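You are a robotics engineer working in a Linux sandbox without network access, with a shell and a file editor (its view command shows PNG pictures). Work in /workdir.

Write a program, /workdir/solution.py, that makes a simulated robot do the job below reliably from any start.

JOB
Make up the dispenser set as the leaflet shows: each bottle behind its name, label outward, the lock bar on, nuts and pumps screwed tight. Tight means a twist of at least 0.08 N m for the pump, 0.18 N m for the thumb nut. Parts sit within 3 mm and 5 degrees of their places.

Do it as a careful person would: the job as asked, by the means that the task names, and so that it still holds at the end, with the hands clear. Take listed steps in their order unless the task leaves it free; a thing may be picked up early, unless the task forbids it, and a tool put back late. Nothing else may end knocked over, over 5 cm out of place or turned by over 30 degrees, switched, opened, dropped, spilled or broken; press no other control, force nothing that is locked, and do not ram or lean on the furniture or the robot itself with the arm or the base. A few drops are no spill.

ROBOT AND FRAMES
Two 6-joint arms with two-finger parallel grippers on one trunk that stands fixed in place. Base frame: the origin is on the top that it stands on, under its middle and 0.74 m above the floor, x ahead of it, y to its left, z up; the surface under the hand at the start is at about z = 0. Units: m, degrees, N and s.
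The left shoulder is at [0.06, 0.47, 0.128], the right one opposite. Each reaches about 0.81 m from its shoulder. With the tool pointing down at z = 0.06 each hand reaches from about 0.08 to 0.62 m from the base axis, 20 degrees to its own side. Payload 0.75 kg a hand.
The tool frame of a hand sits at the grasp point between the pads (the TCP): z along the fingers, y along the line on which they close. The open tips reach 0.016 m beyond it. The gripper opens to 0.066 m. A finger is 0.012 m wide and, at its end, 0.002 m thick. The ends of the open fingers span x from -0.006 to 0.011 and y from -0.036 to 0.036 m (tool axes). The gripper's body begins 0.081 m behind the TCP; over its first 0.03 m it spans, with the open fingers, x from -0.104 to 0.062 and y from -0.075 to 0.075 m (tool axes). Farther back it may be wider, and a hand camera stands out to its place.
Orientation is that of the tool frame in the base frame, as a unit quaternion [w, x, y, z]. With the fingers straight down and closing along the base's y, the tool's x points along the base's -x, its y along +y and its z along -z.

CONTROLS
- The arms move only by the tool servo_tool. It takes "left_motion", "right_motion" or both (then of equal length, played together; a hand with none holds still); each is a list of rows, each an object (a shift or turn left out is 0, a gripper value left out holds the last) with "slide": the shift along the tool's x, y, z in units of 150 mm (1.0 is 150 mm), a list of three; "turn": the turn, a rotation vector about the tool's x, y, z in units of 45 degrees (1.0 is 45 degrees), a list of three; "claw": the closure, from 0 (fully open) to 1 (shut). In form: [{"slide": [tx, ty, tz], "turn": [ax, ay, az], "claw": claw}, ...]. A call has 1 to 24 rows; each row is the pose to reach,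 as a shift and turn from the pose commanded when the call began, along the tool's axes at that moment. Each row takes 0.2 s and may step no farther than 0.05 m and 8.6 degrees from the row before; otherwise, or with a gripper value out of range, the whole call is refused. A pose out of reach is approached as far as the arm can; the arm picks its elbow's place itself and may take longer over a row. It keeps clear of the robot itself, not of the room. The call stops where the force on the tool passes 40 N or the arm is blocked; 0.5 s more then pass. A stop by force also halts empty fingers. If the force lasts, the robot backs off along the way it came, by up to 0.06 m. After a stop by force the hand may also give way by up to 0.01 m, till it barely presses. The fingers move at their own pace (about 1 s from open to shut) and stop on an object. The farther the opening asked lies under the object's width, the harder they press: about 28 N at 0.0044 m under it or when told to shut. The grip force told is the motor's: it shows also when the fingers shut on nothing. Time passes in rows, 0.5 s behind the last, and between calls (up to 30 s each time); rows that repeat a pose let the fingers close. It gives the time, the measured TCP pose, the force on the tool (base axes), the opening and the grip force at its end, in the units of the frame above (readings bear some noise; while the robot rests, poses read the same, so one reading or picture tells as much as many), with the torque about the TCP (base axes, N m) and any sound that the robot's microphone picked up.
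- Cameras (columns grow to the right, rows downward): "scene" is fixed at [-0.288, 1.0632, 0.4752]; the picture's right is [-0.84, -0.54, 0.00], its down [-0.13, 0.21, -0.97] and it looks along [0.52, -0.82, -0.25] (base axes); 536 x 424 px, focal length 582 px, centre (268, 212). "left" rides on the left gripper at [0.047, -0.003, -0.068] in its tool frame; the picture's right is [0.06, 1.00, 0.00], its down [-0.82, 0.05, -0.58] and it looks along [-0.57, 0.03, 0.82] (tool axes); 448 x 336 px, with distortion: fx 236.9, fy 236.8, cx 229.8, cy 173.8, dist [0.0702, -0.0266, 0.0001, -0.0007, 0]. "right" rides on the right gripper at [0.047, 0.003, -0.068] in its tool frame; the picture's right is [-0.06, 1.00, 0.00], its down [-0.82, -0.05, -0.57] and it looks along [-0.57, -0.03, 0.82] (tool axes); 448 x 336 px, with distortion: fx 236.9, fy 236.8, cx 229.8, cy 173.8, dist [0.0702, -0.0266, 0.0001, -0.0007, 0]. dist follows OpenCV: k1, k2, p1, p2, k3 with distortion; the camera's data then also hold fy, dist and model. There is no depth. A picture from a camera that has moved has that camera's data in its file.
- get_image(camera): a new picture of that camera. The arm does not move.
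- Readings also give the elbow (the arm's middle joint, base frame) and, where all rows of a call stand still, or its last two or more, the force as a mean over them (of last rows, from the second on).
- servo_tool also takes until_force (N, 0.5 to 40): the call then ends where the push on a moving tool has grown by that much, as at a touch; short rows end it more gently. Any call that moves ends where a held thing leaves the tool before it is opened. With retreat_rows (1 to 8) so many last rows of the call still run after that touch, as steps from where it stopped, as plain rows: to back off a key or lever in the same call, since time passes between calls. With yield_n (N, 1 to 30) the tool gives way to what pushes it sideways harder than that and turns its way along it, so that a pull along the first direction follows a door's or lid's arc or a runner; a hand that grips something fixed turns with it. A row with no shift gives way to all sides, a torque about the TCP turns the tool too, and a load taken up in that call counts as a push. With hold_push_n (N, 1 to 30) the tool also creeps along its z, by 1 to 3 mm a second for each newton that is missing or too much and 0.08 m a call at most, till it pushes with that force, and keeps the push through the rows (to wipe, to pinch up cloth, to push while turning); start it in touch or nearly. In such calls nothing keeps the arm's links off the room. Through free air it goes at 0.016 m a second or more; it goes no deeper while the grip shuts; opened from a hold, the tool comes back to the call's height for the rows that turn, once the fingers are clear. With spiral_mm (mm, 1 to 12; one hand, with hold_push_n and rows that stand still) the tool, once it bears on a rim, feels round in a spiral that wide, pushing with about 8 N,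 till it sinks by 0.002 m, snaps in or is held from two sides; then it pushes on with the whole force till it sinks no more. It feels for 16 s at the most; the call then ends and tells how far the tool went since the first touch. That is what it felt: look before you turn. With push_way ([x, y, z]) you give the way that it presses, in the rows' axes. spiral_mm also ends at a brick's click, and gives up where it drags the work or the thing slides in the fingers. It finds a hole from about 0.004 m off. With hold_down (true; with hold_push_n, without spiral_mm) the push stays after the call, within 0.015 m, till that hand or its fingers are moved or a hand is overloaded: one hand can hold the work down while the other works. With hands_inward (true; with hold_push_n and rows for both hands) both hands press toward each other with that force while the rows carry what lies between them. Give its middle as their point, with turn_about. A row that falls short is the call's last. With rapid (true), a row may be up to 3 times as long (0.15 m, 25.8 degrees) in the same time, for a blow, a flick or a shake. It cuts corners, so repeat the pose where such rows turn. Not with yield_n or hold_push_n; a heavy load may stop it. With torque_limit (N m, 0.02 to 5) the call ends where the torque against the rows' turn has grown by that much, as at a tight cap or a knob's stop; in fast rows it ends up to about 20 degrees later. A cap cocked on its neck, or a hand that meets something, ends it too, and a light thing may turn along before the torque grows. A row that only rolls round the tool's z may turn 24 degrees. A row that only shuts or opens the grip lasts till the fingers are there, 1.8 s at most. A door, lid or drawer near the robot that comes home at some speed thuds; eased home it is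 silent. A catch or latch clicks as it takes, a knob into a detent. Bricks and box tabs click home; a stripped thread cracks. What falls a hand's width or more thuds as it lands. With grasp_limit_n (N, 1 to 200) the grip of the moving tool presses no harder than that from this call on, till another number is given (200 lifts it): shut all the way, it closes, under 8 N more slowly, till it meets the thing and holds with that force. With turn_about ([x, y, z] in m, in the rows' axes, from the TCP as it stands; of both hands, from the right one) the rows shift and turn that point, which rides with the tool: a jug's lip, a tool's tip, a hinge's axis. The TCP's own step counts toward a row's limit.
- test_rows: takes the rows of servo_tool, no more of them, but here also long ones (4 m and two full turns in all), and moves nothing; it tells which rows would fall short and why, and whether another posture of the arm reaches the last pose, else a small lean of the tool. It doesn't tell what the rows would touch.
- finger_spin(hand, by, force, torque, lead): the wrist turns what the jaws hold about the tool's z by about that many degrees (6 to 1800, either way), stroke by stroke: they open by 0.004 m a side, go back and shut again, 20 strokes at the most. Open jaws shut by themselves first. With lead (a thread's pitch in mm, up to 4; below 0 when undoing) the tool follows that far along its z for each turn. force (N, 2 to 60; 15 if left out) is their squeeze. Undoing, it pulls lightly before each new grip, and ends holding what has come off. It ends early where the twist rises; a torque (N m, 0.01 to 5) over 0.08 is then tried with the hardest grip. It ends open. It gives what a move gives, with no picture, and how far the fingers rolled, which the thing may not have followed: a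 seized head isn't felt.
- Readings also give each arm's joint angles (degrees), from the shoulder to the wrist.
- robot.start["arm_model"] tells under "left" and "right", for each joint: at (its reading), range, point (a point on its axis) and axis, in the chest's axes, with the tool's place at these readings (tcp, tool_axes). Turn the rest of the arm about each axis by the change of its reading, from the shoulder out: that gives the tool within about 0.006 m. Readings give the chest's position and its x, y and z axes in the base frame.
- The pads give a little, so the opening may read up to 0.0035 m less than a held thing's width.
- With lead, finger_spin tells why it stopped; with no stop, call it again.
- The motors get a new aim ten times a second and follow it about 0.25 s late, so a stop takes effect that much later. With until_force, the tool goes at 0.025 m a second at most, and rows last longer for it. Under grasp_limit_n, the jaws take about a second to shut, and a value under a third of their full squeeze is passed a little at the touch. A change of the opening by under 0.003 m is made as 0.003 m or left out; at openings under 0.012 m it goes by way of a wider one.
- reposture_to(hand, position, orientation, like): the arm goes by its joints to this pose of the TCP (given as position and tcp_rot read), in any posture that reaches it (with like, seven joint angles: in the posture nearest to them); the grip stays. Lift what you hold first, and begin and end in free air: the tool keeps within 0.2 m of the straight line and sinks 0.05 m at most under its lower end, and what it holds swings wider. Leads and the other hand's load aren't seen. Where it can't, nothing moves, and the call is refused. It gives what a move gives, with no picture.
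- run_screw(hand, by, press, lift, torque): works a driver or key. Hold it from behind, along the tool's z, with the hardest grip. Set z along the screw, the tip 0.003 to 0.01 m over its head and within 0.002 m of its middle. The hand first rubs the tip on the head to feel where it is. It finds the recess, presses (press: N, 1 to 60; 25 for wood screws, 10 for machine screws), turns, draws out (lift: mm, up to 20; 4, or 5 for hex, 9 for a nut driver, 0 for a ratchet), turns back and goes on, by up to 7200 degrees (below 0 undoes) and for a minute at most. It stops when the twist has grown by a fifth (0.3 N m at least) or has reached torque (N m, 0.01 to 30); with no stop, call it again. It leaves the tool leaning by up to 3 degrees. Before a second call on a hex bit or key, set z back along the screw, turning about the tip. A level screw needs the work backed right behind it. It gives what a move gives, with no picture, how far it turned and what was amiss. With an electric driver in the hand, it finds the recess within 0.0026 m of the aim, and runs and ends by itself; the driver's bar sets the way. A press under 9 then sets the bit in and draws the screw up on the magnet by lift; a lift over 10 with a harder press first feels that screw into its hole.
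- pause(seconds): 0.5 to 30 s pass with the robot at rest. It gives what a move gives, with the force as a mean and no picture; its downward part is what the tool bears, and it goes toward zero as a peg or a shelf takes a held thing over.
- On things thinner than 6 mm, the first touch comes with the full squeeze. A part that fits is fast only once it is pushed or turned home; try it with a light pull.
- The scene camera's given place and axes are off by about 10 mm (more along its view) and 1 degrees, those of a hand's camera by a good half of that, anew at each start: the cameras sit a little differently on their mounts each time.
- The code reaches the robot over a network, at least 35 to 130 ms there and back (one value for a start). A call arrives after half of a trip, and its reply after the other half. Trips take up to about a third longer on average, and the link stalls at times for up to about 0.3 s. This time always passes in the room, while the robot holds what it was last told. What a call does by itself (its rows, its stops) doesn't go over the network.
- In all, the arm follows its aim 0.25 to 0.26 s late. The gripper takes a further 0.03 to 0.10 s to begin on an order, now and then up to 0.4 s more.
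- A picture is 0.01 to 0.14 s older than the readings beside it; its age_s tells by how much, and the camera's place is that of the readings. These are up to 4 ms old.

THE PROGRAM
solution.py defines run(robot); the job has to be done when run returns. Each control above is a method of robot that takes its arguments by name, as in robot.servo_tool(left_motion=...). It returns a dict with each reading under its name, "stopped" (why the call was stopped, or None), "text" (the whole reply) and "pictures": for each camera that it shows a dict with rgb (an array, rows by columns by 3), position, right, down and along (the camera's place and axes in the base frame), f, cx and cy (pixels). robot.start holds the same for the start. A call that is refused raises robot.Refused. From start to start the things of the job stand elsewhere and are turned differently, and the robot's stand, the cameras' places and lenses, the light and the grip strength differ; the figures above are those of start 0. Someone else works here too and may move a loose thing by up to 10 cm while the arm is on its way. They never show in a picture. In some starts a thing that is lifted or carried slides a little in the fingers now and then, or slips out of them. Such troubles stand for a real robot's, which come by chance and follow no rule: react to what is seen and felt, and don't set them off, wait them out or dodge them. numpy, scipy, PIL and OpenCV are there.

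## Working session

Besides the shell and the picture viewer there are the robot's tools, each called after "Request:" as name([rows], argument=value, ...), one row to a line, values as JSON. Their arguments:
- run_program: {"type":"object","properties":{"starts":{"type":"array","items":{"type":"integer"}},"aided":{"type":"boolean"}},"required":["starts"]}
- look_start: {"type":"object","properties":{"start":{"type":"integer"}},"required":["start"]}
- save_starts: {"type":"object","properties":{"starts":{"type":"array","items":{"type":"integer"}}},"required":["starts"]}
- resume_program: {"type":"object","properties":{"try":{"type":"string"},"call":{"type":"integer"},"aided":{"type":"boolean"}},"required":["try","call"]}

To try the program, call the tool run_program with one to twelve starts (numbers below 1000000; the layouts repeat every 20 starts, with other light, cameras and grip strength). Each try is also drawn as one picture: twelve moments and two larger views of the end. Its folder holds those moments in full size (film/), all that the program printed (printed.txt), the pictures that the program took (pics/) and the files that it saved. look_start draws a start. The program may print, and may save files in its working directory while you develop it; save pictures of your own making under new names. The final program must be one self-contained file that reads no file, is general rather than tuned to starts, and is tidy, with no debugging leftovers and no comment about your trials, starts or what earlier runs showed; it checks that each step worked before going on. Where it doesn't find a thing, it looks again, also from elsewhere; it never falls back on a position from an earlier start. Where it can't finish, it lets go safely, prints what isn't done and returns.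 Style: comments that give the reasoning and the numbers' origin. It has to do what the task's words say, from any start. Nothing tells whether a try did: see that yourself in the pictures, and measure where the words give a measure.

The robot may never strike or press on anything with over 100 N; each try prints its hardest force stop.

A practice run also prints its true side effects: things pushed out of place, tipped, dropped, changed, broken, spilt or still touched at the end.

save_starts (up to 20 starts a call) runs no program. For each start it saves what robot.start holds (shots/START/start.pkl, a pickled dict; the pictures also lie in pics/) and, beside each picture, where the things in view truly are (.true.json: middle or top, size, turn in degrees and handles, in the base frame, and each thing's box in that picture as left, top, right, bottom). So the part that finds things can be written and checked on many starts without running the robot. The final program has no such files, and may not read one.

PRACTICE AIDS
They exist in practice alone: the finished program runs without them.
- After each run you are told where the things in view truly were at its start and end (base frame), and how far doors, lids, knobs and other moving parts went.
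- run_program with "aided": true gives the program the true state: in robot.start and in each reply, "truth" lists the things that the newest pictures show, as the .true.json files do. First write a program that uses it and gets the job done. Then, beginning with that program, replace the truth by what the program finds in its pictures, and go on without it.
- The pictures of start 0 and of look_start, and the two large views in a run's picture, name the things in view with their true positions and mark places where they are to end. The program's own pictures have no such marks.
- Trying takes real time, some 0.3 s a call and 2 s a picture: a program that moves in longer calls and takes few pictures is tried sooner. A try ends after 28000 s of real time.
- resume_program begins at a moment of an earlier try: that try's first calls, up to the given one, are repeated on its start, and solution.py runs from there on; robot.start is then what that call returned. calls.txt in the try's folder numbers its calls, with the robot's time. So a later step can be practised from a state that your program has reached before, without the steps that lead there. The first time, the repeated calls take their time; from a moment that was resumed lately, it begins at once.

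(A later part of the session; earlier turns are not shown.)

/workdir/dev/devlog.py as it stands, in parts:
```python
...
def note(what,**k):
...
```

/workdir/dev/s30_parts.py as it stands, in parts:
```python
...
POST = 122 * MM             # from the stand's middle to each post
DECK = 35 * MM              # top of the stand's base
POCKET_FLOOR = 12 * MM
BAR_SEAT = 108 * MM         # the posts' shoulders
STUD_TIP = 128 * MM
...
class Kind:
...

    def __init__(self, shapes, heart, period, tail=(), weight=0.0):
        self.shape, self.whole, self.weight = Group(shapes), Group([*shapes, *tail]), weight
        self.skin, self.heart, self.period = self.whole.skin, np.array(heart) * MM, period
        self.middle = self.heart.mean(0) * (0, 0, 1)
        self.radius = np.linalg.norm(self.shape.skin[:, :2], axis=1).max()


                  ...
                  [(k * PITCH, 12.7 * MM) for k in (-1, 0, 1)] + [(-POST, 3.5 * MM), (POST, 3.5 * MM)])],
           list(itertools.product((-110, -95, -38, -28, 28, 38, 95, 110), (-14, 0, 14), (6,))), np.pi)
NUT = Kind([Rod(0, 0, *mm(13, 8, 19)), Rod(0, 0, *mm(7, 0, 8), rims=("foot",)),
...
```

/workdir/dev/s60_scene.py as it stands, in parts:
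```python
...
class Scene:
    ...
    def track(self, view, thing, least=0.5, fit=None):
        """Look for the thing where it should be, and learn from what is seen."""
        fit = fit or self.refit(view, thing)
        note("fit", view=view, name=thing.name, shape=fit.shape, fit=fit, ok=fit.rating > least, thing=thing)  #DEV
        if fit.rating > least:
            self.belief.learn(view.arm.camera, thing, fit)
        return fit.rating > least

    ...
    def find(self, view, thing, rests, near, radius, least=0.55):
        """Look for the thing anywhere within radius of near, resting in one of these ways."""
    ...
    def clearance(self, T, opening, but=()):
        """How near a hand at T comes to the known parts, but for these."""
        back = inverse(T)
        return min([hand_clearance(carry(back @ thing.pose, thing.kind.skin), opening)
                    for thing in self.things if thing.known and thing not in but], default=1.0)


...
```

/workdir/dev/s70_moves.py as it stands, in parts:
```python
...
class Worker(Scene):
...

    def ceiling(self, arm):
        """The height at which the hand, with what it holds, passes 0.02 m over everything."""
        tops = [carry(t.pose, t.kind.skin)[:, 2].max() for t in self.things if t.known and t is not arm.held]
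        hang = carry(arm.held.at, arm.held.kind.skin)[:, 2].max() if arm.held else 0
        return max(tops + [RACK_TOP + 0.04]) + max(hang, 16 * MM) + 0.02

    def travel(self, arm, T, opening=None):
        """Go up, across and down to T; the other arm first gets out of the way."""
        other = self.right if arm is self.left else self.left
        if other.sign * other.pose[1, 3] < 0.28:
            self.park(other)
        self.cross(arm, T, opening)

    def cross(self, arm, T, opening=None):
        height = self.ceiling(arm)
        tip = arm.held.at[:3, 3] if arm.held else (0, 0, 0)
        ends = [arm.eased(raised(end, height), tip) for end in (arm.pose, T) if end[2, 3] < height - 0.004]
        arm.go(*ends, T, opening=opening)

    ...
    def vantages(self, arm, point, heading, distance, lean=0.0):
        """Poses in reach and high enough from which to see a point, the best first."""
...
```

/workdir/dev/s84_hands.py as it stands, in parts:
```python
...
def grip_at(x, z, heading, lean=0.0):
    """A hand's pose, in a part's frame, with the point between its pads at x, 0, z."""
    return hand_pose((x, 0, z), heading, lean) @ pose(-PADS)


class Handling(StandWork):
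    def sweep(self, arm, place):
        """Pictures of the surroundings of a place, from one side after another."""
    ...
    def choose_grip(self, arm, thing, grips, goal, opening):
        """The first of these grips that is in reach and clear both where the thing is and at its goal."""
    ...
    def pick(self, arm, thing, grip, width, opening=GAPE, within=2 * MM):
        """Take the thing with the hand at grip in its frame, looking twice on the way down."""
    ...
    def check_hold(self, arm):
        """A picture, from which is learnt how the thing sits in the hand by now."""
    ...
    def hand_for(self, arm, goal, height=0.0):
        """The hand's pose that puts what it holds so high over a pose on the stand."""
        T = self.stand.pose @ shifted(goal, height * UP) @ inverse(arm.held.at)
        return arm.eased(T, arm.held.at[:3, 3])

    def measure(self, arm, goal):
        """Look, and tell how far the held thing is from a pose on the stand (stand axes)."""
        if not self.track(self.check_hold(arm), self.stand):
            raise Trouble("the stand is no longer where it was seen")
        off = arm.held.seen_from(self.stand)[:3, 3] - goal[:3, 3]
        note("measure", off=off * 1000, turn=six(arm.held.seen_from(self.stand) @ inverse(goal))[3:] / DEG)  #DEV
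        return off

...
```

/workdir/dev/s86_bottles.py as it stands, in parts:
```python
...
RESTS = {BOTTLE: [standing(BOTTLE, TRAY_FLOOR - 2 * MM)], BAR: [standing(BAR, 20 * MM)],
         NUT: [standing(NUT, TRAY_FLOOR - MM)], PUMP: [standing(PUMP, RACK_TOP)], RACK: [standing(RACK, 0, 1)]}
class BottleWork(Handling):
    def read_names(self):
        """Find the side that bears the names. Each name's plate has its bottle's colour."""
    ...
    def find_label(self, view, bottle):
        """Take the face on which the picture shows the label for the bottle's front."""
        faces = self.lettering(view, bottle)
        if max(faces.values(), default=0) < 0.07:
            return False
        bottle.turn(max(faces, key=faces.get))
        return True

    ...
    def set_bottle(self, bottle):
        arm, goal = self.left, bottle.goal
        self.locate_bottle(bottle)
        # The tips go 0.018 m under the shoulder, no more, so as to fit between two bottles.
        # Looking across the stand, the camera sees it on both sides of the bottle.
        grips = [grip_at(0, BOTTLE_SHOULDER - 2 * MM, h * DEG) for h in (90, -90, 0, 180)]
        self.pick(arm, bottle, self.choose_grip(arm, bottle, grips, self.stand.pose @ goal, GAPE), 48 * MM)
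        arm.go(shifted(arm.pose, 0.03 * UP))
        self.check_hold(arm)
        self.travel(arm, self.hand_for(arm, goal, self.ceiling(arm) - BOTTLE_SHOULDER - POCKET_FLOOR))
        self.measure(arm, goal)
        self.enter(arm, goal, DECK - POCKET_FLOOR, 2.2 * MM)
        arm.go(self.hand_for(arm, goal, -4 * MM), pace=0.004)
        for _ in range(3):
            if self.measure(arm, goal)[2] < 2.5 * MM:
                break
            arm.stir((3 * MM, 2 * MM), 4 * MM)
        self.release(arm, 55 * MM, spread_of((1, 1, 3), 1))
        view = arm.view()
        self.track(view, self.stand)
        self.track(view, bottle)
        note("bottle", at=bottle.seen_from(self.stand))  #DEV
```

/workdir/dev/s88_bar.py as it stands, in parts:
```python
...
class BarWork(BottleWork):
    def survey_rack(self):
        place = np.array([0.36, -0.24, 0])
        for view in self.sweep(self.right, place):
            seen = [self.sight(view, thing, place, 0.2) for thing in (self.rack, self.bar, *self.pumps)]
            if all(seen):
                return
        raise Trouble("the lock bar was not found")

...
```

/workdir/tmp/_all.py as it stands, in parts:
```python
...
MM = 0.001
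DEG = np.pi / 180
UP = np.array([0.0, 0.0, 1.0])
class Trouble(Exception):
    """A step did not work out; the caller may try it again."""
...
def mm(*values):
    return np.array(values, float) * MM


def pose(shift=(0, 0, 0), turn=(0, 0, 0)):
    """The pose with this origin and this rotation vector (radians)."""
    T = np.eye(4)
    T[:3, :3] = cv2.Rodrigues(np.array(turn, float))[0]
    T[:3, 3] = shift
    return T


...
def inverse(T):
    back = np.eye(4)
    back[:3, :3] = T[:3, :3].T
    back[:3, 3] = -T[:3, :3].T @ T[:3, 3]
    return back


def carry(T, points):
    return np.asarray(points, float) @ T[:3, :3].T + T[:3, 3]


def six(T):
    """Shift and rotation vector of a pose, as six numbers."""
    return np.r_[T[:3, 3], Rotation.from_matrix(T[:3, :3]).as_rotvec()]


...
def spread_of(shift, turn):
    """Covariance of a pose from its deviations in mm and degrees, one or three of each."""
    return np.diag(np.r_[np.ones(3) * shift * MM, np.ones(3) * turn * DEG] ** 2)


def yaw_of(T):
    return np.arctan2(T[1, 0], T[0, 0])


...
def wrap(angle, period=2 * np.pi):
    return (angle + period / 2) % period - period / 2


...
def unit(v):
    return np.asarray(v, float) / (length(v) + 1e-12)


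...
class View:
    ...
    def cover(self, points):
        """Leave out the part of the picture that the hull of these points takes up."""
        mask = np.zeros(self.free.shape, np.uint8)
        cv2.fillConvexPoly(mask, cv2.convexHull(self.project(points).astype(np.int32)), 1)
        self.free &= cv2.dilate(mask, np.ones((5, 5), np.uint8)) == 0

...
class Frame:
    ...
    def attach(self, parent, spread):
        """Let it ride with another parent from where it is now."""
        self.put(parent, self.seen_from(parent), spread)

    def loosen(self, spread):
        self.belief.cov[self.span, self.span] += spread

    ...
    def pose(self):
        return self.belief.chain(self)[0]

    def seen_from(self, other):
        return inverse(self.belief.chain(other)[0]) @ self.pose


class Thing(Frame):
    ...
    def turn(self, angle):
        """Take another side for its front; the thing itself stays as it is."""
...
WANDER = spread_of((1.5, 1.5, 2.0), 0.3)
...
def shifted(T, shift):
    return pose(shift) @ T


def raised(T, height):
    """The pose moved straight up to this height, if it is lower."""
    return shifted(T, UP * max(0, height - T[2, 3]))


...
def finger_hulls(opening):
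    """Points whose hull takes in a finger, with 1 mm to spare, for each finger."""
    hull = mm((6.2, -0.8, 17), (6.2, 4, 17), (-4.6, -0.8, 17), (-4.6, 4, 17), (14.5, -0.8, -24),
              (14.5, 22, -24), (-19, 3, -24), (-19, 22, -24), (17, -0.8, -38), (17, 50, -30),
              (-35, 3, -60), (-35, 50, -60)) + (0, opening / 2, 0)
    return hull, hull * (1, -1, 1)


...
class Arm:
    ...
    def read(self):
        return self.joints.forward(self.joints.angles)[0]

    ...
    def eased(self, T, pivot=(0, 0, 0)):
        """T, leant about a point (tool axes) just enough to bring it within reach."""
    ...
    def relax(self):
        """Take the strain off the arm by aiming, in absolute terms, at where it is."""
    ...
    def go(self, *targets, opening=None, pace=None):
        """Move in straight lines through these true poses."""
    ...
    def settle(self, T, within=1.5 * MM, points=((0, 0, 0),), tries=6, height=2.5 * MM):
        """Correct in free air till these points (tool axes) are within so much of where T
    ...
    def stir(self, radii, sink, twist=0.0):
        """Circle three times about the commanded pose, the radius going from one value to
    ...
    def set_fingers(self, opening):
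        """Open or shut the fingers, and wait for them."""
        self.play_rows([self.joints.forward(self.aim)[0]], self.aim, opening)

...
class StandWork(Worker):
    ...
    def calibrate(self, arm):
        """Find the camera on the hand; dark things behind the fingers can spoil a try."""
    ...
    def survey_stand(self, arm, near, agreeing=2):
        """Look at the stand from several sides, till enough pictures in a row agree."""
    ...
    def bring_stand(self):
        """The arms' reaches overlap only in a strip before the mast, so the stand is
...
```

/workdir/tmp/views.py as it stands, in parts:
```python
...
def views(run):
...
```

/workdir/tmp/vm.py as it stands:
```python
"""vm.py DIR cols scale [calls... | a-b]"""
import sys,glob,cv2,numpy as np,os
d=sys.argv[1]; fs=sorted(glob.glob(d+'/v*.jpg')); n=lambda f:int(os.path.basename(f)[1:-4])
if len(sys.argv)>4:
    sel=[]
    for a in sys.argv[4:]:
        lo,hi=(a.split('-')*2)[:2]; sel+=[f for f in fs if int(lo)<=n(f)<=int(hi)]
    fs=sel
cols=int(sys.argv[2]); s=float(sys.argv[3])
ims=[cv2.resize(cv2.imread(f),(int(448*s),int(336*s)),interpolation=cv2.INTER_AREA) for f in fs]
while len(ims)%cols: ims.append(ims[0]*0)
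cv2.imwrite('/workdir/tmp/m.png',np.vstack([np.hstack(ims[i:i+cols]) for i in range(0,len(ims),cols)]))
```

Request:
resume_program(try="020_start9", call=160)

```text
start 9: the program ran to its end; ended at 408 s after 113 calls; force stops 0; side effects: soap bar is still touched; picture: runs/022_start9/film.png
truly, at the start (base frame, m): dispenser stand middle [0.37, 0.033, 0.064], turned -177.0 degrees; shampoo bottle middle [0.343, 0.361, 0.068], turned -100.0 degrees; conditioner bottle middle [0.441, 0.343, 0.068], turned -100.0 degrees; body wash bottle middle [0.244, 0.379, 0.068], turned -100.0 degrees; lock bar middle [0.375, -0.118, 0.024], turned -6.0 degrees; pump middle [0.275, -0.198, 0.074], turned -96.0 degrees; pump middle [0.347, -0.188, 0.074], turned -63.0 degrees; pump middle [0.444, -0.215, 0.074], turned -96.0 degrees; thumb nut middle [0.377, 0.268, 0.016], turned -10.0 degrees; blue bottle tray middle [0.337, 0.326, 0.007], turned -100.0 degrees; blue pump tray middle [0.371, -0.162, 0.047], turned -96.0 degrees; dispenser leaflet middle [0.689, -0.02, 0.133], turned -88.0 degrees
truly, at the end (base frame, m): dispenser stand middle [0.223, -0.002, 0.064], turned -169.0 degrees; shampoo bottle middle [0.288, 0.01, 0.074], turned -169.0 degrees; conditioner bottle middle [0.223, -0.003, 0.074], turned -169.0 degrees; body wash bottle middle [0.158, -0.015, 0.074], turned -169.0 degrees; lock bar middle [0.224, -0.001, 0.142], turned 11.0 degrees; pump middle [0.275, -0.198, 0.074], turned -96.0 degrees; pump middle [0.347, -0.188, 0.074], turned -63.0 degrees; pump middle [0.444, -0.215, 0.074], turned -96.0 degrees; thumb nut middle [0.279, 0.286, 0.016], turned -10.0 degrees; thumb nut middle [0.377, 0.268, 0.016],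 turned -10.0 degrees; blue pump tray middle [0.371, -0.162, 0.047], turned -96.0 degrees; blue bottle tray middle [0.337, 0.326, 0.007], turned -100.0 degrees; dispenser leaflet middle [0.689, -0.02, 0.133], turned -88.0 degrees
```

```bash
cd /workdir; grep -E -A3 "PECK" runs/022_start9/dev.txt | cut -c1-160; grep -E " l (OK|BAD)" runs/022_start9/dev.txt | head -12| cut -c1-130; python3 tmp/vm.py runs/022_start9 2 1.6 163-176
```

```text
177 PECK (0, 0) 0 True [0.4 -0.4 33.9 0.4 0.1 33.6] roll 0.3 
  down [0.9 -0.1 8.8 0.9 0.4 9.8] roll 0.4 
  stir [0.0 0.6 14.4 -0.3 0.1 1.1] roll -0.0 
  stir [-0.1 0.8 3.5 -0.1 -0.1 0.4] roll 0.4 [-0.6 0.1 179.7]
--
195 PECK (0, 0) 0 True [0.7 -0.3 32.2 0.7 -0.3 32.3] roll 0.4 
  down [0.8 -0.0 5.3 0.8 0.4 8.5] roll 0.9 
  stir [-0.2 0.8 7.9 -0.3 -0.2 2.4] roll -0.0 
  stir [0.1 0.5 -0.3 0.1 0.4 -0.2] roll 0.3 [-5.7 -0.6 179.7]
--
214 PECK (1, 0) 0 True [1.2 0.5 33.4 1.2 0.9 33.8] roll 0.1 
  down [0.9 -0.1 10.2 0.9 0.5 11.6] roll 0.3 
  stir [-0.4 1.2 10.0 -0.5 -0.3 6.1] roll 0.1 
  stir [0.6 0.6 1.8 0.6 0.2 0.0] roll 0.5 [-7.3 -0.8 179.6]
--
232 PECK (0, 1) 0 True [0.7 0.8 32.8 0.7 2.2 32.6] roll 0.2 
  down [0.1 0.3 12.5 0.1 0.6 14.4] roll 0.2 
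  stir [-0.5 1.3 12.5 -0.6 -0.2 5.2] roll 0.2 
  stir [0.1 1.0 2.2 0.1 -0.0 0.2] roll 0.4 [-8.9 -0.4 179.6]
--
253 PECK (0, 0) 0.4 True [0.1 -0.7 35.4 0.1 1.0 35.9] roll 0.2 
  down [-1.2 -2.2 19.9 -1.2 0.0 19.0] roll -0.5 
  stir [-0.6 -0.1 16.6 -1.2 1.0 0.1] roll -0.3 
  stir [-0.4 -0.2 2.7 -0.4 -0.3 0.4] roll 0.3 [-12.5 -0.8 179.0]
--
271 PECK (-1, -1) 0 True [-0.8 -1.5 33.3 -0.8 -0.7 33.8] roll 0.3 
  down [-2.1 -3.1 27.1 -2.1 -3.4 26.9] roll -1.3 
  stir [-1.3 -0.7 11.7 -1.3 0.6 11.6] roll 0.5 
  stir [-0.9 -0.3 1.8 -0.9 0.1 0.9] roll 0.7 [-16.2 -0.4 178.8]
165    l OK  stand r0.73 m0.74 n425 c0.00 s1 [221.9 -1.4 0.6] yaw -169.7 tilt 0.3
165    l OK  lock bar r0.82 m0.84 n234 c0.00 s1 [221.2 0.4 143.6] yaw -169.6 tilt 0.6
168    l OK  stand r0.73 m0.73 n424 c0.00 s1 [221.1 -1.2 -0.1] yaw -169.7 tilt 0.2
168    l OK  lock bar r0.82 m0.83 n234 c0.00 s0 [220.2 -0.9 141.7] yaw -169.6 tilt 0.5
171    l OK  stand r0.71 m0.72 n389 c0.00 s1 [220.9 -1.0 -0.1] yaw -169.7 tilt 0.2
171    l OK  lock bar r0.86 m0.88 n224 c0.00 s0 [219.8 -1.1 117.3] yaw -169.6 tilt 0.5
174    l OK  stand r0.71 m0.72 n393 c0.00 s0 [221.2 -0.9 -0.1] yaw -169.7 tilt 0.2
174    l OK  lock bar r0.82 m0.85 n224 c0.00 s5 [221.0 -1.2 115.7] yaw -169.9 tilt 3.3
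177    l OK  stand r0.70 m0.71 n397 c0.00 s0 [221.2 -0.8 -0.1] yaw -169.7 tilt 0.2
177    l OK  lock bar r0.76 m0.78 n219 c0.00 s4 [221.0 -1.0 109.8] yaw -169.9 tilt 1.0
182    l OK  stand r0.71 m0.72 n424 c0.00 s1 [221.3 -1.0 -0.1] yaw -169.7 tilt 0.2
182    l OK  lock bar r0.79 m0.83 n237 c0.00 s8 [217.6 -3.3 136.4] yaw -168.9 tilt 1.6
```

View /workdir/tmp/m.png

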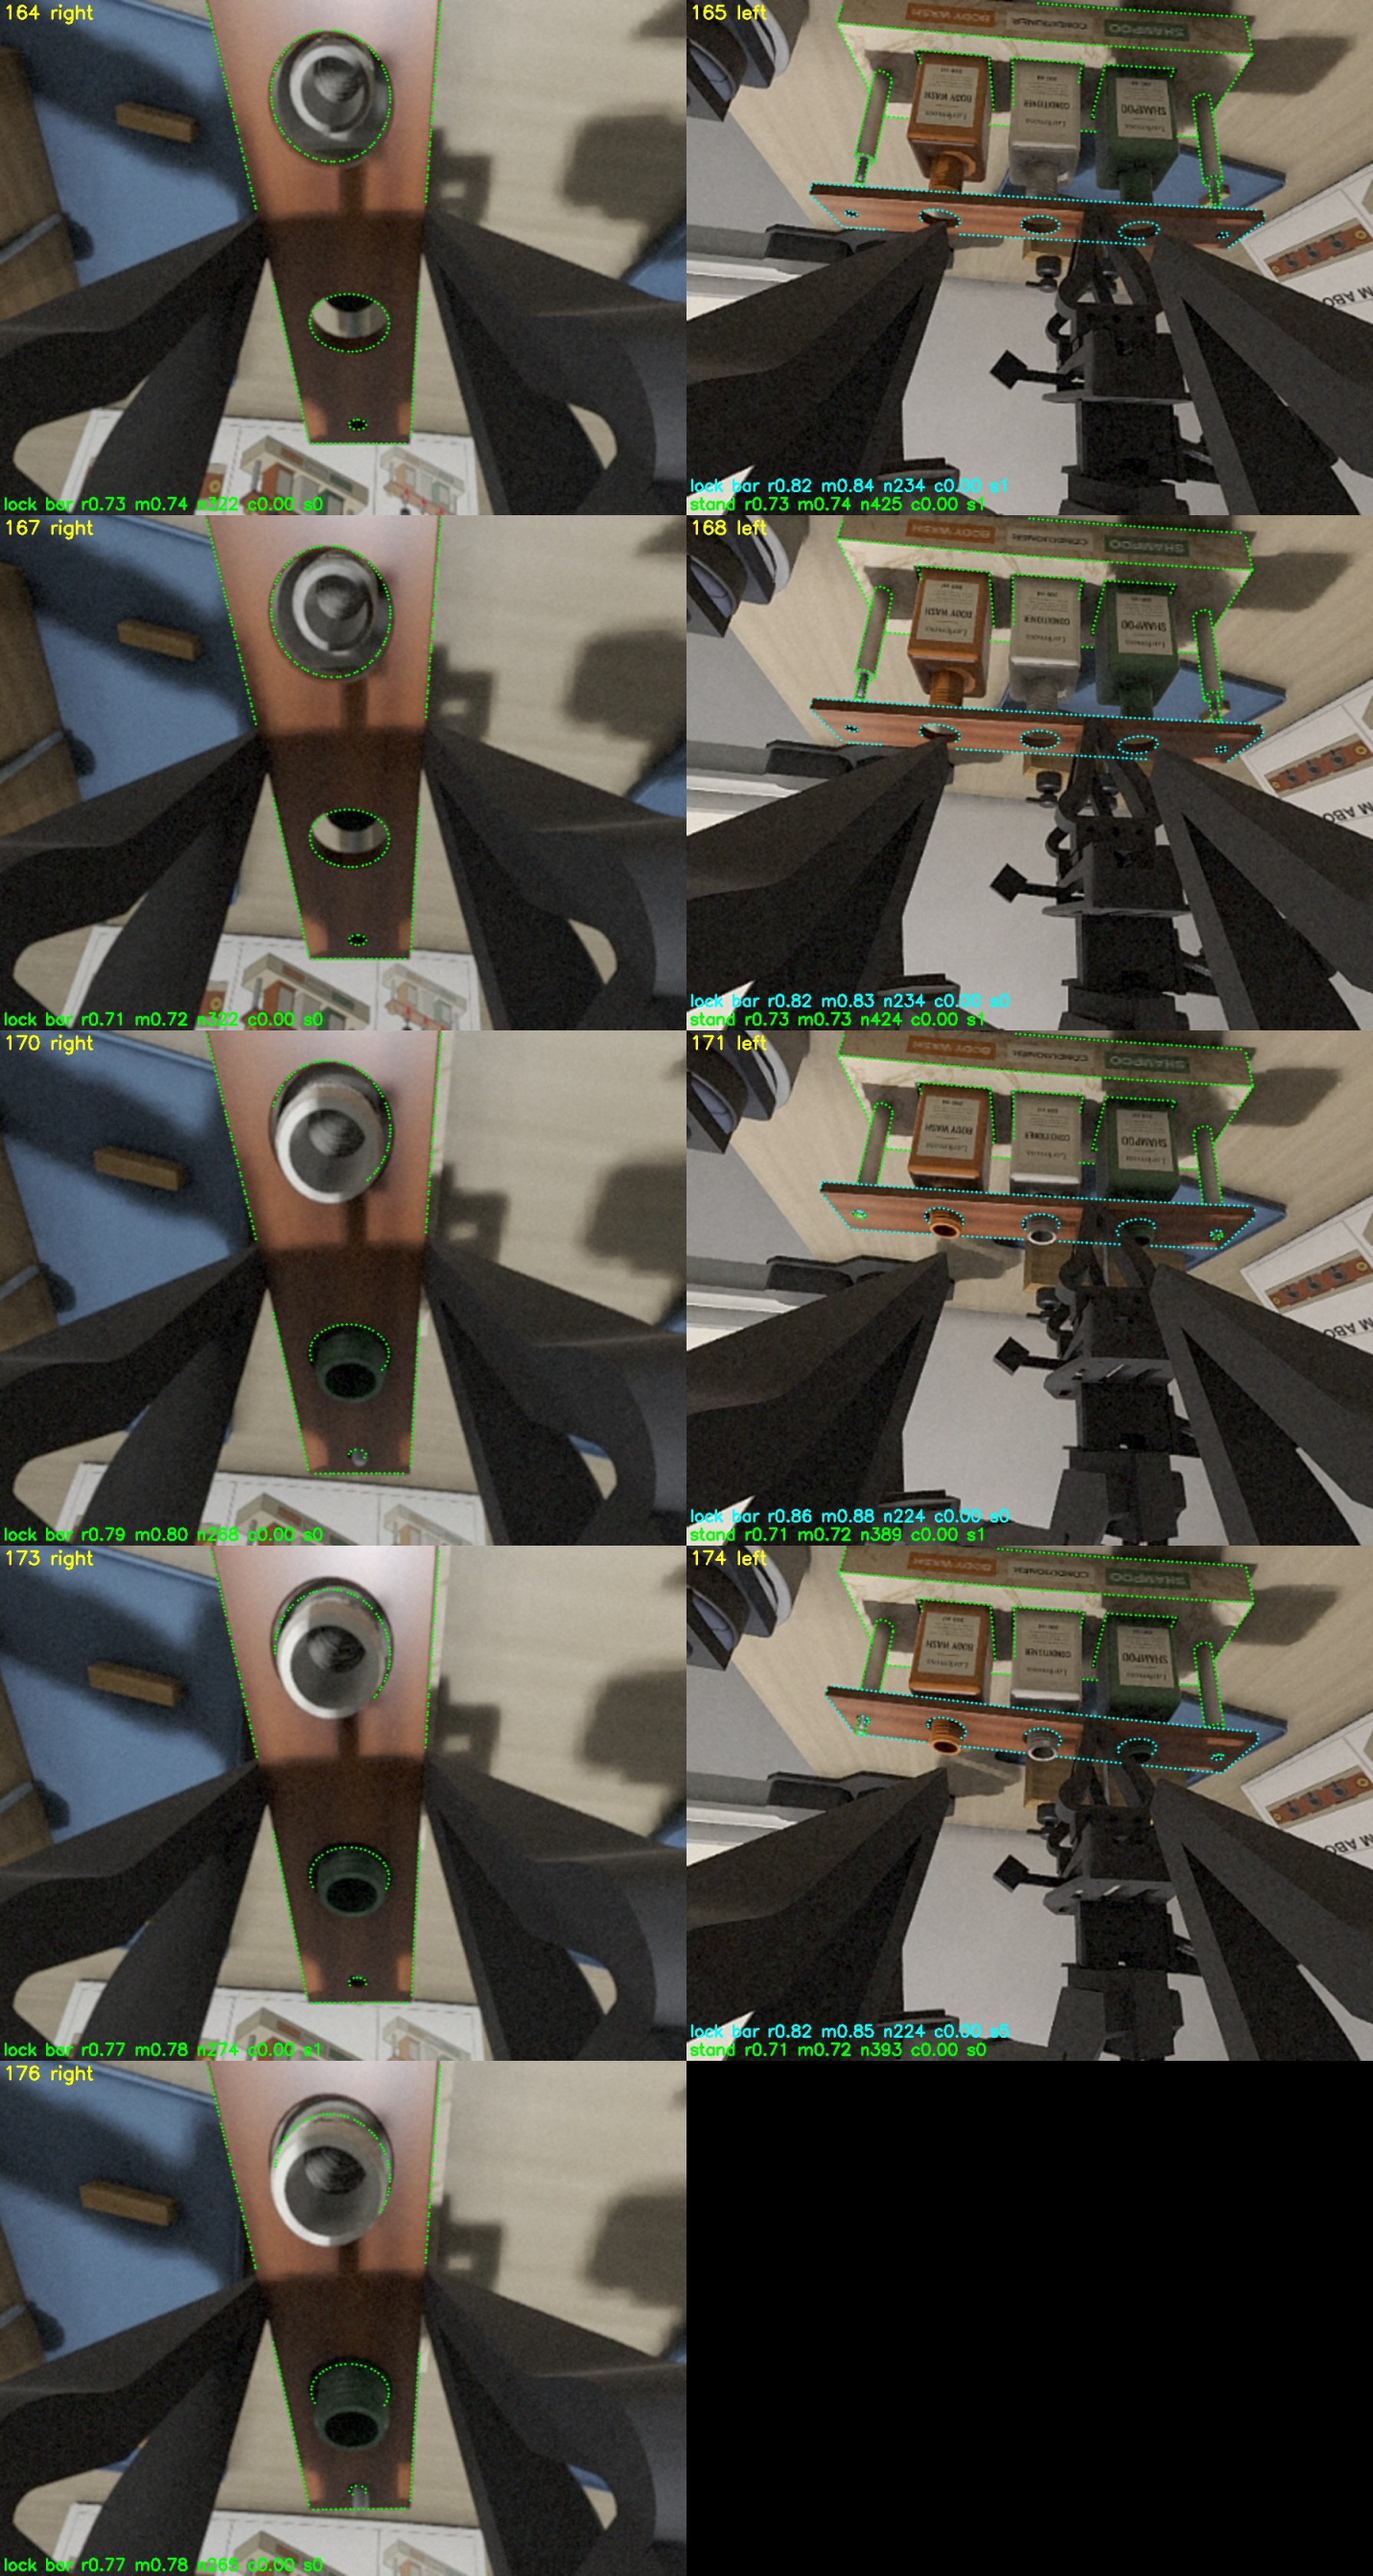

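```bash
cd /workdir
python3 - <<'E'
p='dev/s84_hands.py'; s=open(p).read()
a=s.index('    def measure(')
s=s[:a]+'''    def watch(self, arm):
        """Put the other hand where its camera sees the stand and the work from the side."""
        other = self.other(arm)
        across = wrap(yaw_of(self.stand.pose), np.pi) - other.sign * 90 * DEG
        for T in self.vantages(other, carry(self.stand.pose, (0, 0, 0.1)), across, 0.3, 35 * DEG):
            return self.cross(other, T)

    def measure(self, arm):
        """Look with both hands, and tell how far the held thing's feet are from their
        places (stand axes)."""
        thing = arm.held
        arm.hand.loosen(spread_of(0.7, 0.2))    # in touch, the arm bends more than it reads
        seen = self.track(self.check_hold(arm), self.stand)
        view = self.other(arm).view()
        for hull in finger_hulls(arm.opening):
            view.cover(carry(arm.hand.seen_from(view.arm.camera), hull))
        if not (self.track(view, self.stand) or seen):
            raise Trouble("the stand is no longer where it was seen")
        self.track(view, thing)
        return self.astray(thing)

    def astray(self, thing):
        off = carry(thing.seen_from(self.stand), thing.kind.feet) - carry(thing.goal, thing.kind.feet)
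        note("measure", off=(off * 1000).round(1), turn=(six(thing.seen_from(self.stand) @ inverse(thing.goal))[3:] / DEG).round(1))  #DEV
        return off

    def bring(self, arm, height):
        """Lift what has just been taken, and carry it to this height over its place."""
        arm.go(shifted(arm.pose, 0.03 * UP))
        self.check_hold(arm)
        self.travel(arm, self.hand_for(arm, arm.held.goal, height))
        self.watch(arm)
        self.measure(arm)

    def enter(self, arm, hover, rim, bevel, radii, twist=0.0):
        """Get the held thing past a rim that lies so far over its place. It will not slide
        on the flat, but off a bevel it does when stirred. So it is set down, and lifted
        again with a better aim unless it has landed within the bevel's width."""
        thing = arm.held
        # On touching, the soft arm splays outward by about 1 mm.
        splay = unit((self.stand.pose @ thing.goal)[:2, 3] - arm.joints.shoulder[:2])
        allowance = -1 * MM * splay @ self.stand.pose[:2, :3]
        for attempt in range(10):
            aim = shifted(thing.goal, allowance * (1, 1, 0))
            arm.go(self.hand_for(arm, aim, hover + MM), pace=0.008)
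            self.measure(arm)
            arm.settle(self.hand_for(arm, aim, hover), 1 * MM, carry(thing.at, thing.kind.feet), 5)
            arm.go(self.hand_for(arm, aim, rim - 5 * MM), pace=0.002)
            off = landing = self.measure(arm)
            if off[:, 2].max() > rim - 3 * MM and np.abs(off[:, :2]).max() < bevel:
                arm.stir(radii, 6 * MM, twist)
                off = self.measure(arm)
            if off[:, 2].max() < rim - 3 * MM and np.abs(off[:, :2]).max() < 4 * MM:
                return
            allowance = np.clip(allowance - 0.6 * landing.mean(0), -4 * MM, 4 * MM)
        raise Trouble(f"the {thing.name} does not go in")

    def seat(self, arm):
        """Lower what has entered to its place; stirring frees it where it binds."""
        arm.go(self.hand_for(arm, arm.held.goal, -2 * MM), pace=0.004)
        for _ in range(4):
            if self.measure(arm)[:, 2].max() < 2.5 * MM:
                return
            arm.stir((3 * MM, 2 * MM), 4 * MM)
        raise Trouble(f"the {arm.held.name} does not go right down")

    def release(self, arm, opening):
        """Let go of what stands on the stand by now, go straight up, and look at it."""
        thing = arm.held
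        arm.relax()
        arm.set_fingers(opening)
        thing.attach(self.stand, spread_of((1, 1, 3), 1))
        arm.held = None
        arm.go(arm.eased(raised(arm.pose, self.ceiling(arm))), pace=0.02)
        arm.hand.loosen(WANDER)
        seen = False
        for view in (self.other(arm).view(), arm.view()):
            seen |= self.track(view, self.stand) and self.track(view, thing)
        if not seen or np.abs(self.astray(thing)).max() > 2.5 * MM:
            raise Trouble(f"the {thing.name} does not sit in its place")
'''
open(p,'w').write(s)
p='dev/s70_moves.py'; s=open(p).read()
s=s.replace('''        other = self.right if arm is self.left else self.left
''','''        other = self.other(arm)
''').replace('''    def ceiling(self, arm):''','''    def other(self, arm):
        return self.right if arm is self.left else self.left

    def ceiling(self, arm):''')
open(p,'w').write(s)
p='dev/s30_parts.py'; s=open(p).read()
s=s.replace("tail=(), weight=0.0):","tail=(), weight=0.0, feet=((0, 0, 0),)):").replace("        self.middle = self.heart","        self.feet = np.array(feet, float)\n        self.middle = self.heart")
s=s.replace("(-14, 0, 14), (6,))), np.pi)","(-14, 0, 14), (6,))), np.pi,\n           weight=0.6, feet=((-POST, 0, 0), (POST, 0, 0)))")
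open(p,'w').write(s)
p='dev/s86_bottles.py'; s=open(p).read()
a=s.index('        arm.go(shifted(arm.pose, 0.03 * UP))')
s=s[:a]+'''        self.bring(arm, 0.06)
        self.enter(arm, 28 * MM, DECK - POCKET_FLOOR, 2.2 * MM, (6 * MM, 3 * MM))
        self.seat(arm)
        self.release(arm, 55 * MM)
'''
s=s.replace("default=0) < 0.07","default=0) < 0.12")
open(p,'w').write(s)
p='dev/s88_bar.py'; s=open(p).read()
a=s.index('    def survey_rack')
s=s[:a]+'''    def survey_rack(self, wanted):
        """Find the wanted part on the right tray, and what stands in the way there."""
        place, things = np.array([0.36, -0.24, 0]), [self.rack, self.bar, *self.pumps]
        things = [thing for thing in things if thing.parent is None]
        for count, view in enumerate(self.sweep(self.right, place)):
            for thing in things:
                if not thing.known:
                    self.find(view, thing, RESTS[thing.kind], place, 0.2, 0.5)
            if all(thing.known for thing in things) or wanted.known and count >= 3:
                return
        raise Trouble(f"the {wanted.name} was not found")

    def set_bar(self):
        arm, bar = self.right, self.bar
        self.survey_rack(bar)
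        if abs(wrap(yaw_of(bar.pose) - yaw_of(self.stand.pose))) > 90 * DEG:
            bar.turn(np.pi)
        bar.goal = pose((0, 0, BAR_SEAT))
        # The tips end flush with its underside, where they will come between two bottles.
        grips = [grip_at(x * MM, 16 * MM, h * DEG) for x in (33, -33, 99, -99) for h in (0, 180)]
        note("clear", c=np.array([self.clearance(bar.pose @ g, 56 * MM, [bar]) for g in grips]))  #DEV
        grips.sort(key=lambda g: (-min(self.clearance(bar.pose @ g, 56 * MM, [bar]), 8 * MM), (bar.pose @ g)[0, 0] > 0))
        self.pick(arm, bar, self.choose_grip(arm, bar, grips, self.stand.pose @ bar.goal, 56 * MM), 44 * MM, 56 * MM)
        self.bring(arm, 0.05)
        # The necks stand 0.027 m over its seat and guide it to the studs.
        self.enter(arm, 34 * MM, STUD_TIP - BAR_SEAT, 4 * MM, (3 * MM, 2 * MM), 1 * DEG)
        self.seat(arm)
        self.release(arm, 56 * MM)
'''
open(p,'w').write(s)
E
cat > dev/t2.py <<'E'
def run(robot):
    job = BarWork(robot)
    for arm in job.arms: job.calibrate(arm)
    job.survey_stand(job.left, np.array([0.37, 0.03, 0]), 3)
    job.survey_stand(job.right, job.stand.middle, 3)
    job.bring_stand()
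    job.read_names()
    for b in job.bottles:
        job.set_bottle(b)
    job.set_bar()
    job.right.view()
E
python3 build.py dev/t2.py
```

```text
1703 lines
```

Request:
run_program(starts=[9,1,3])

```text
start 9: the program ran to its end; ended at 276 s after 195 calls; force stops 0; side effects: none; picture: runs/023_start9/film.png
truly, at the start (base frame, m): dispenser stand middle [0.37, 0.033, 0.064], turned -177.0 degrees; shampoo bottle middle [0.343, 0.361, 0.068], turned -100.0 degrees; conditioner bottle middle [0.441, 0.343, 0.068], turned -100.0 degrees; body wash bottle middle [0.244, 0.379, 0.068], turned -100.0 degrees; lock bar middle [0.375, -0.118, 0.024], turned -6.0 degrees; pump middle [0.275, -0.198, 0.074], turned -96.0 degrees; pump middle [0.347, -0.188, 0.074], turned -63.0 degrees; pump middle [0.444, -0.215, 0.074], turned -96.0 degrees; thumb nut middle [0.377, 0.268, 0.016], turned -10.0 degrees; blue bottle tray middle [0.337, 0.326, 0.007], turned -100.0 degrees; blue pump tray middle [0.371, -0.162, 0.047], turned -96.0 degrees; dispenser leaflet middle [0.689, -0.02, 0.133], turned -88.0 degrees
truly, at the end (base frame, m): dispenser stand middle [0.222, -0.002, 0.064], turned -169.0 degrees; shampoo bottle middle [0.287, 0.01, 0.074], turned -170.0 degrees; conditioner bottle middle [0.222, -0.003, 0.074], turned -169.0 degrees; body wash bottle middle [0.157, -0.015, 0.074], turned -170.0 degrees; lock bar middle [0.223, -0.003, 0.112], turned 11.0 degrees; pump middle [0.275, -0.198, 0.074], turned -96.0 degrees; pump middle [0.347, -0.188, 0.074], turned -63.0 degrees; pump middle [0.444, -0.215, 0.074], turned -96.0 degrees; thumb nut middle [0.279, 0.286, 0.016], turned -10.0 degrees; thumb nut middle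 [0.377, 0.268, 0.016], turned -10.0 degrees; blue pump tray middle [0.371, -0.162, 0.047], turned -96.0 degrees; blue bottle tray middle [0.337, 0.326, 0.007], turned -100.0 degrees; dispenser leaflet middle [0.689, -0.02, 0.133], turned -88.0 degrees

start 1: the program ran to its end; ended at 321 s after 208 calls; force stops 0; side effects: none; picture: runs/023_start1/film.png
truly, at the start (base frame, m): dispenser stand middle [0.319, 0.011, 0.064], turned -6.0 degrees; shampoo bottle middle [0.38, 0.36, 0.068], turned -92.0 degrees; conditioner bottle middle [0.48, 0.356, 0.068], turned -92.0 degrees; body wash bottle middle [0.28, 0.364, 0.068], turned -92.0 degrees; lock bar middle [0.377, -0.172, 0.024], turned -8.0 degrees; pump middle [0.274, -0.249, 0.074], turned -98.0 degrees; pump middle [0.358, -0.26, 0.074], turned -98.0 degrees; pump middle [0.443, -0.271, 0.074], turned -98.0 degrees; thumb nut middle [0.327, 0.277, 0.016], turned -2.0 degrees; thumb nut middle [0.427, 0.273, 0.016], turned -2.0 degrees; blue pump tray middle [0.371, -0.216, 0.047], turned -98.0 degrees; blue bottle tray middle [0.379, 0.325, 0.007], turned -92.0 degrees; dispenser leaflet middle [0.684, 0.057, 0.133], turned -91.0 degrees
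truly, at the end (base frame, m): dispenser stand middle [0.217, 0.0, 0.064], turned 11.0 degrees; shampoo bottle middle [0.152, -0.013, 0.074], turned 10.0 degrees; conditioner bottle middle [0.218, -0.001, 0.074], turned 11.0 degrees; body wash bottle middle [0.282, 0.012, 0.074], turned 12.0 degrees; lock bar middle [0.217, 0.001, 0.112], turned 11.0 degrees; pump middle [0.274, -0.249, 0.074], turned -98.0 degrees; pump middle [0.358, -0.26, 0.074], turned -98.0 degrees; pump middle [0.443, -0.271, 0.074], turned -98.0 degrees; thumb nut middle [0.327, 0.277, 0.016], turned -2.0 degrees; thumb nut middle [0.427, 0.273, 0.016], turned -2.0 degrees; blue pump tray middle [0.371, -0.216, 0.047], turned -98.0 degrees; blue bottle tray middle [0.379, 0.325, 0.007], turned -92.0 degrees

start 3: the program ran to its end; ended at 305 s after 203 calls; force stops 0; side effects: none; picture: runs/023_start3/film.png
truly, at the start (base frame, m): dispenser stand middle [0.352, 0.051, 0.064], turned -176.0 degrees; shampoo bottle middle [0.349, 0.391, 0.068], turned -72.0 degrees; conditioner bottle middle [0.444, 0.422, 0.068], turned -72.0 degrees; body wash bottle middle [0.254, 0.36, 0.068], turned -72.0 degrees; lock bar middle [0.386, -0.247, 0.024], turned -1.0 degrees; pump middle [0.292, -0.335, 0.074], turned -91.0 degrees; pump middle [0.377, -0.337, 0.074], turned -91.0 degrees; pump middle [0.454, -0.315, 0.074], turned -114.0 degrees; thumb nut middle [0.328, 0.295, 0.016], turned 18.0 degrees; thumb nut middle [0.423, 0.326, 0.016], turned 18.0 degrees; blue pump tray middle [0.385, -0.292, 0.047], turned -91.0 degrees; blue bottle tray middle [0.36, 0.358, 0.007], turned -72.0 degrees; dispenser leaflet middle [0.685, 0.013, 0.133], turned -99.0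 degrees
truly, at the end (base frame, m): dispenser stand middle [0.208, -0.005, 0.064], turned -169.0 degrees; shampoo bottle middle [0.273, 0.007, 0.074], turned -171.0 degrees; conditioner bottle middle [0.208, -0.005, 0.074], turned -169.0 degrees; body wash bottle middle [0.144, -0.018, 0.074], turned -169.0 degrees; lock bar middle [0.208, -0.006, 0.112], turned 11.0 degrees; pump middle [0.292, -0.335, 0.074], turned -91.0 degrees; pump middle [0.377, -0.337, 0.074], turned -91.0 degrees; pump middle [0.454, -0.315, 0.074], turned -114.0 degrees; thumb nut middle [0.328, 0.295, 0.016], turned 18.0 degrees; thumb nut middle [0.423, 0.326, 0.016], turned 18.0 degrees; blue bottle tray middle [0.36, 0.358, 0.007], turned -72.0 degrees; blue pump tray middle [0.385, -0.292, 0.047], turned -91.0 degrees
```

```bash
cd /workdir; ls runs | tail -4; for s in 9 1 3; do echo == $s; grep -E "measure|clear|BAD|NOT FOUND|gripped|real" runs/023_start$s/dev.txt | cut -c1-140 | sed 's/measure//; s/[{}]//g' | awk 'NR<=70' | tail -42; done | head -130
```

```text
022_start9
023_start1
023_start3
023_start9
== 9
 45 gripped 'opening': 0.0476, 'squeeze': 32.5
 52  'off': [[-2.0, -1.2, 58.2]], 'turn': [-0.2, -0.0, 0.1]
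 55  'off': [[-2.1, 0.9, 29.8]], 'turn': [0.0, 0.1, 0.2]
 63  'off': [[-0.1, 0.7, 20.3]], 'turn': [0.5, 0.3, 0.0]
 66  'off': [[0.8, 0.1, 11.2]], 'turn': [-0.0, 0.2, 0.2]
 69  'off': [[-0.0, 0.3, 2.9]], 'turn': [-0.1, 0.2, 0.2]
 72  'off': [[-0.4, 0.0, -0.3]], 'turn': [-0.1, 0.2, -0.2]
 77  'off': [[-0.3, 1.2, -1.1]], 'turn': [1.1, 0.4, -0.5]
 92 gripped 'opening': 0.0476, 'squeeze': 32.4
 99  'off': [[-0.8, -2.5, 56.3]], 'turn': [-0.5, -0.4, 0.1]
102  'off': [[-1.5, -1.1, 28.1]], 'turn': [0.1, -0.3, 0.2]
107  'off': [[0.2, 2.5, 23.6]], 'turn': [0.9, 0.1, -0.2]
110  'off': [[0.1, 0.4, 28.8]], 'turn': [0.3, 0.1, 0.1]
114  'off': [[0.3, -0.9, 18.1]], 'turn': [0.2, 0.0, -0.5]
117  'off': [[0.0, 0.0, -0.1]], 'turn': [-0.3, 0.1, -0.0]
122  'off': [[0.1, 1.0, -0.3]], 'turn': [0.7, 0.1, 0.0]
133 gripped 'opening': 0.0476, 'squeeze': 32.8
140  'off': [[-1.2, 2.7, 56.7]], 'turn': [-0.5, -0.1, 0.3]
143  'off': [[-0.9, -0.3, 23.1]], 'turn': [-0.3, -0.3, 0.2]
150  'off': [[-0.5, -0.1, 18.5]], 'turn': [0.2, 0.0, -0.2]
153  'off': [[-0.7, 0.1, 4.5]], 'turn': [0.1, 0.1, -0.2]
156  'off': [[0.8, -0.1, -0.4]], 'turn': [-0.5, 0.0, -0.2]
161  'off': [[0.5, -0.9, -0.8]], 'turn': [-0.9, -0.2, -0.5]
164 clear 'c': [-0.0072, -0.0113, 0.0054, 0.0066, 0.0026, 0.0026, 0.003, 0.003]
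170 gripped 'opening': 0.0429, 'squeeze': 33.0
176  'off': [[3.4, 0.2, 51.7], [3.4, -1.6, 51.8]], 'turn': [0.7, -0.0, -0.4]
179  'off': [[2.4, -0.7, 32.3], [2.4, 0.6, 32.2]], 'turn': [0.9, 0.0, 0.3]
186  'off': [[0.6, -0.9, 13.9], [0.6, -0.9, 13.4]], 'turn': [-0.1, 0.1, 0.0]
189  'off': [[0.3, -2.4, 1.0], [0.3, -1.6, 0.7]], 'turn': [-0.5, 0.1, 0.2]
194  'off': [[0.1, 0.4, -0.3], [0.1, -0.0, -0.2]], 'turn': [0.5, -0.0, -0.1]
195 real 204 cpu 41
== 1
 59 gripped 'opening': 0.0476, 'squeeze': 32.7
 66  'off': [[0.9, 3.2, 56.0]], 'turn': [0.3, 0.2, 0.0]
 69  'off': [[2.1, 1.7, 31.3]], 'turn': [-0.1, -0.0, 0.1]
 75  'off': [[-0.4, 0.6, 20.1]], 'turn': [-0.2, -0.1, 0.0]
 78  'off': [[-0.9, 2.0, 8.1]], 'turn': [0.4, -0.0, -0.1]
 81  'off': [[-0.9, 0.9, -0.7]], 'turn': [0.1, 0.0, -0.2]
 86  'off': [[-0.9, -0.7, -1.3]], 'turn': [-0.6, 0.2, 0.2]
103 gripped 'opening': 0.0476, 'squeeze': 32.6
110  'off': [[-0.2, 1.1, 57.7]], 'turn': [0.3, 0.4, -0.2]
113  'off': [[1.5, 1.3, 28.0]], 'turn': [0.0, 0.3, 0.3]
121  'off': [[-1.2, 1.0, 20.1]], 'turn': [-0.1, 0.4, 0.1]
124  'off': [[-1.2, 0.8, 13.3]], 'turn': [0.0, 0.7, 0.7]
127  'off': [[-2.9, -0.8, 2.2]], 'turn': [-0.7, 1.8, -0.6]
132  'off': [[-0.3, -0.0, 0.2]], 'turn': [0.5, 0.9, 0.2]
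143 gripped 'opening': 0.0476, 'squeeze': 33.3
150  'off': [[1.0, 2.9, 57.7]], 'turn': [1.0, 0.4, -0.5]
153  'off': [[1.1, 3.6, 24.7]], 'turn': [0.9, -0.0, -0.2]
160  'off': [[-1.0, 0.2, 19.8]], 'turn': [-0.3, 0.1, -0.2]
163  'off': [[-0.5, -0.3, 5.5]], 'turn': [-0.5, 0.0, -0.2]
166  'off': [[-0.7, 0.3, 1.8]], 'turn': [-0.4, -0.0, -0.2]
171  'off': [[-0.7, -0.5, 0.4]], 'turn': [0.0, -0.0, 0.3]
174    find pump NOT FOUND
176 clear 'c': [0.0046, 0.0046, 0.0046, 0.0071, 0.0025, 0.0025, 0.002, 0.002]
183 gripped 'opening': 0.0428, 'squeeze': 32.8
189  'off': [[-0.5, 1.1, 48.4], [-0.5, 0.4, 49.7]], 'turn': [0.0, -0.3, -0.2]
192  'off': [[-0.5, 0.1, 34.0], [-0.5, 0.2, 36.1]], 'turn': [-0.2, -0.5, 0.0]
195    r BAD stand r0.00 m0.00 n1 c0.00 s0 [217.9 -1.1 0.4] yaw 10.1 tilt 0.1
196  'off': [[0.1, 1.0, 15.5], [0.0, 1.7, 17.7]], 'turn': [-0.0, -0.5, 0.2]
199  'off': [[-0.0, -0.6, 4.9], [-0.1, 1.3, 5.8]], 'turn': [-0.3, -0.2, 0.5]
202  'off': [[-0.0, 1.4, -0.1], [-0.0, 2.3, 0.9]], 'turn': [0.3, -0.2, 0.2]
207  'off': [[0.5, 1.9, 1.5], [0.5, 2.3, 0.8]], 'turn': [-1.0, 0.2, 0.1]
208 real 219 cpu 43
== 3
 50    find conditioner bottle NOT FOUND
 59 gripped 'opening': 0.0477, 'squeeze': 21.4
 66  'off': [[-0.9, -1.5, 55.4]], 'turn': [-0.1, 0.1, 0.0]
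 69  'off': [[-0.1, -1.5, 28.0]], 'turn': [0.1, 0.1, 0.0]
 72  'off': [[-0.1, -0.8, 21.3]], 'turn': [0.5, 0.1, 0.0]
 75  'off': [[-0.6, -0.2, 6.0]], 'turn': [2.1, -0.3, 0.9]
 78  'off': [[-0.6, -1.0, -0.3]], 'turn': [0.1, 0.1, 0.2]
 83  'off': [[-0.2, 1.2, -1.0]], 'turn': [1.4, 0.1, -1.2]
 95 gripped 'opening': 0.0477, 'squeeze': 21.2
102  'off': [[-1.0, -0.2, 57.7]], 'turn': [-0.8, -0.0, 0.0]
105  'off': [[-0.8, -2.2, 23.8]], 'turn': [-0.4, -0.0, -0.2]
111  'off': [[-0.9, 0.7, 22.2]], 'turn': [0.7, 0.3, -0.5]
114  'off': [[-0.8, -0.1, 13.1]], 'turn': [0.8, 0.5, -0.5]
117  'off': [[0.3, 0.3, 4.0]], 'turn': [0.4, 0.4, -0.2]
120    r BAD conditioner bottle r0.48 m0.51 n72 c0.00 s0 [213.0 -8.5 13.1] yaw -169.7 tilt 0.7
120  'off': [[-0.2, 0.5, 0.9]], 'turn': [0.0, 0.7, 0.0]
125  'off': [[0.3, 0.5, -0.5]], 'turn': [0.5, 0.2, 0.4]
134 gripped 'opening': 0.0477, 'squeeze': 21.4
141  'off': [[-1.0, -2.0, 56.0]], 'turn': [-1.8, 0.1, -0.4]
144  'off': [[-1.0, -3.0, 24.1]], 'turn': [-0.5, 0.0, 0.4]
152  'off': [[-0.9, 0.4, 21.5]], 'turn': [0.5, 0.1, 0.1]
155  'off': [[-0.1, -2.1, 12.0]], 'turn': [0.0, -0.0, -0.6]
158  'off': [[-0.6, -0.9, 5.3]], 'turn': [0.1, 0.1, -0.4]
161  'off': [[-0.7, -0.3, 0.6]], 'turn': [-0.1, 0.1, 0.1]
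166  'off': [[-0.7, -0.2, -0.0]], 'turn': [-0.5, 0.0, 0.2]
169    find pump NOT FOUND
169    find pump NOT FOUND
171 clear 'c': [0.0085, 0.0068, -0.0022, -0.0022, 0.0026, 0.0025, -0.0089, -0.0052]
178 gripped 'opening': 0.0432, 'squeeze': 21.0
184  'off': [[-1.7, 0.0, 48.1], [-1.7, 0.2, 49.0]], 'turn': [-0.5, -0.2, 0.0]
187  'off': [[-0.1, 1.7, 34.7], [-0.1, 2.2, 32.2]], 'turn': [0.3, 0.6, 0.1]
190    r BAD stand r0.00 m0.00 n0 c0.00 s0 [211.8 -7.8 0.2] yaw -169.7 tilt 0.1
191  'off': [[0.0, -0.3, 19.2], [0.0, 0.5, 17.2]], 'turn': [0.1, 0.5, 0.2]
194  'off': [[0.2, -0.6, 6.3], [0.2, 0.9, 5.7]], 'turn': [0.4, 0.1, 0.4]
196    r BAD stand r0.46 m0.53 n28 c0.00 s1 [212.0 -7.6 -0.3] yaw -169.7 tilt 0.1
197  'off': [[0.1, -0.9, 0.7], [0.1, 0.5, -0.6]], 'turn': [0.4, 0.3, 0.3]
202  'off': [[-0.1, -1.2, 1.7], [-0.1, 0.1, 1.4]], 'turn': [1.0, 0.1, 0.3]
203 real 231 cpu 47
```

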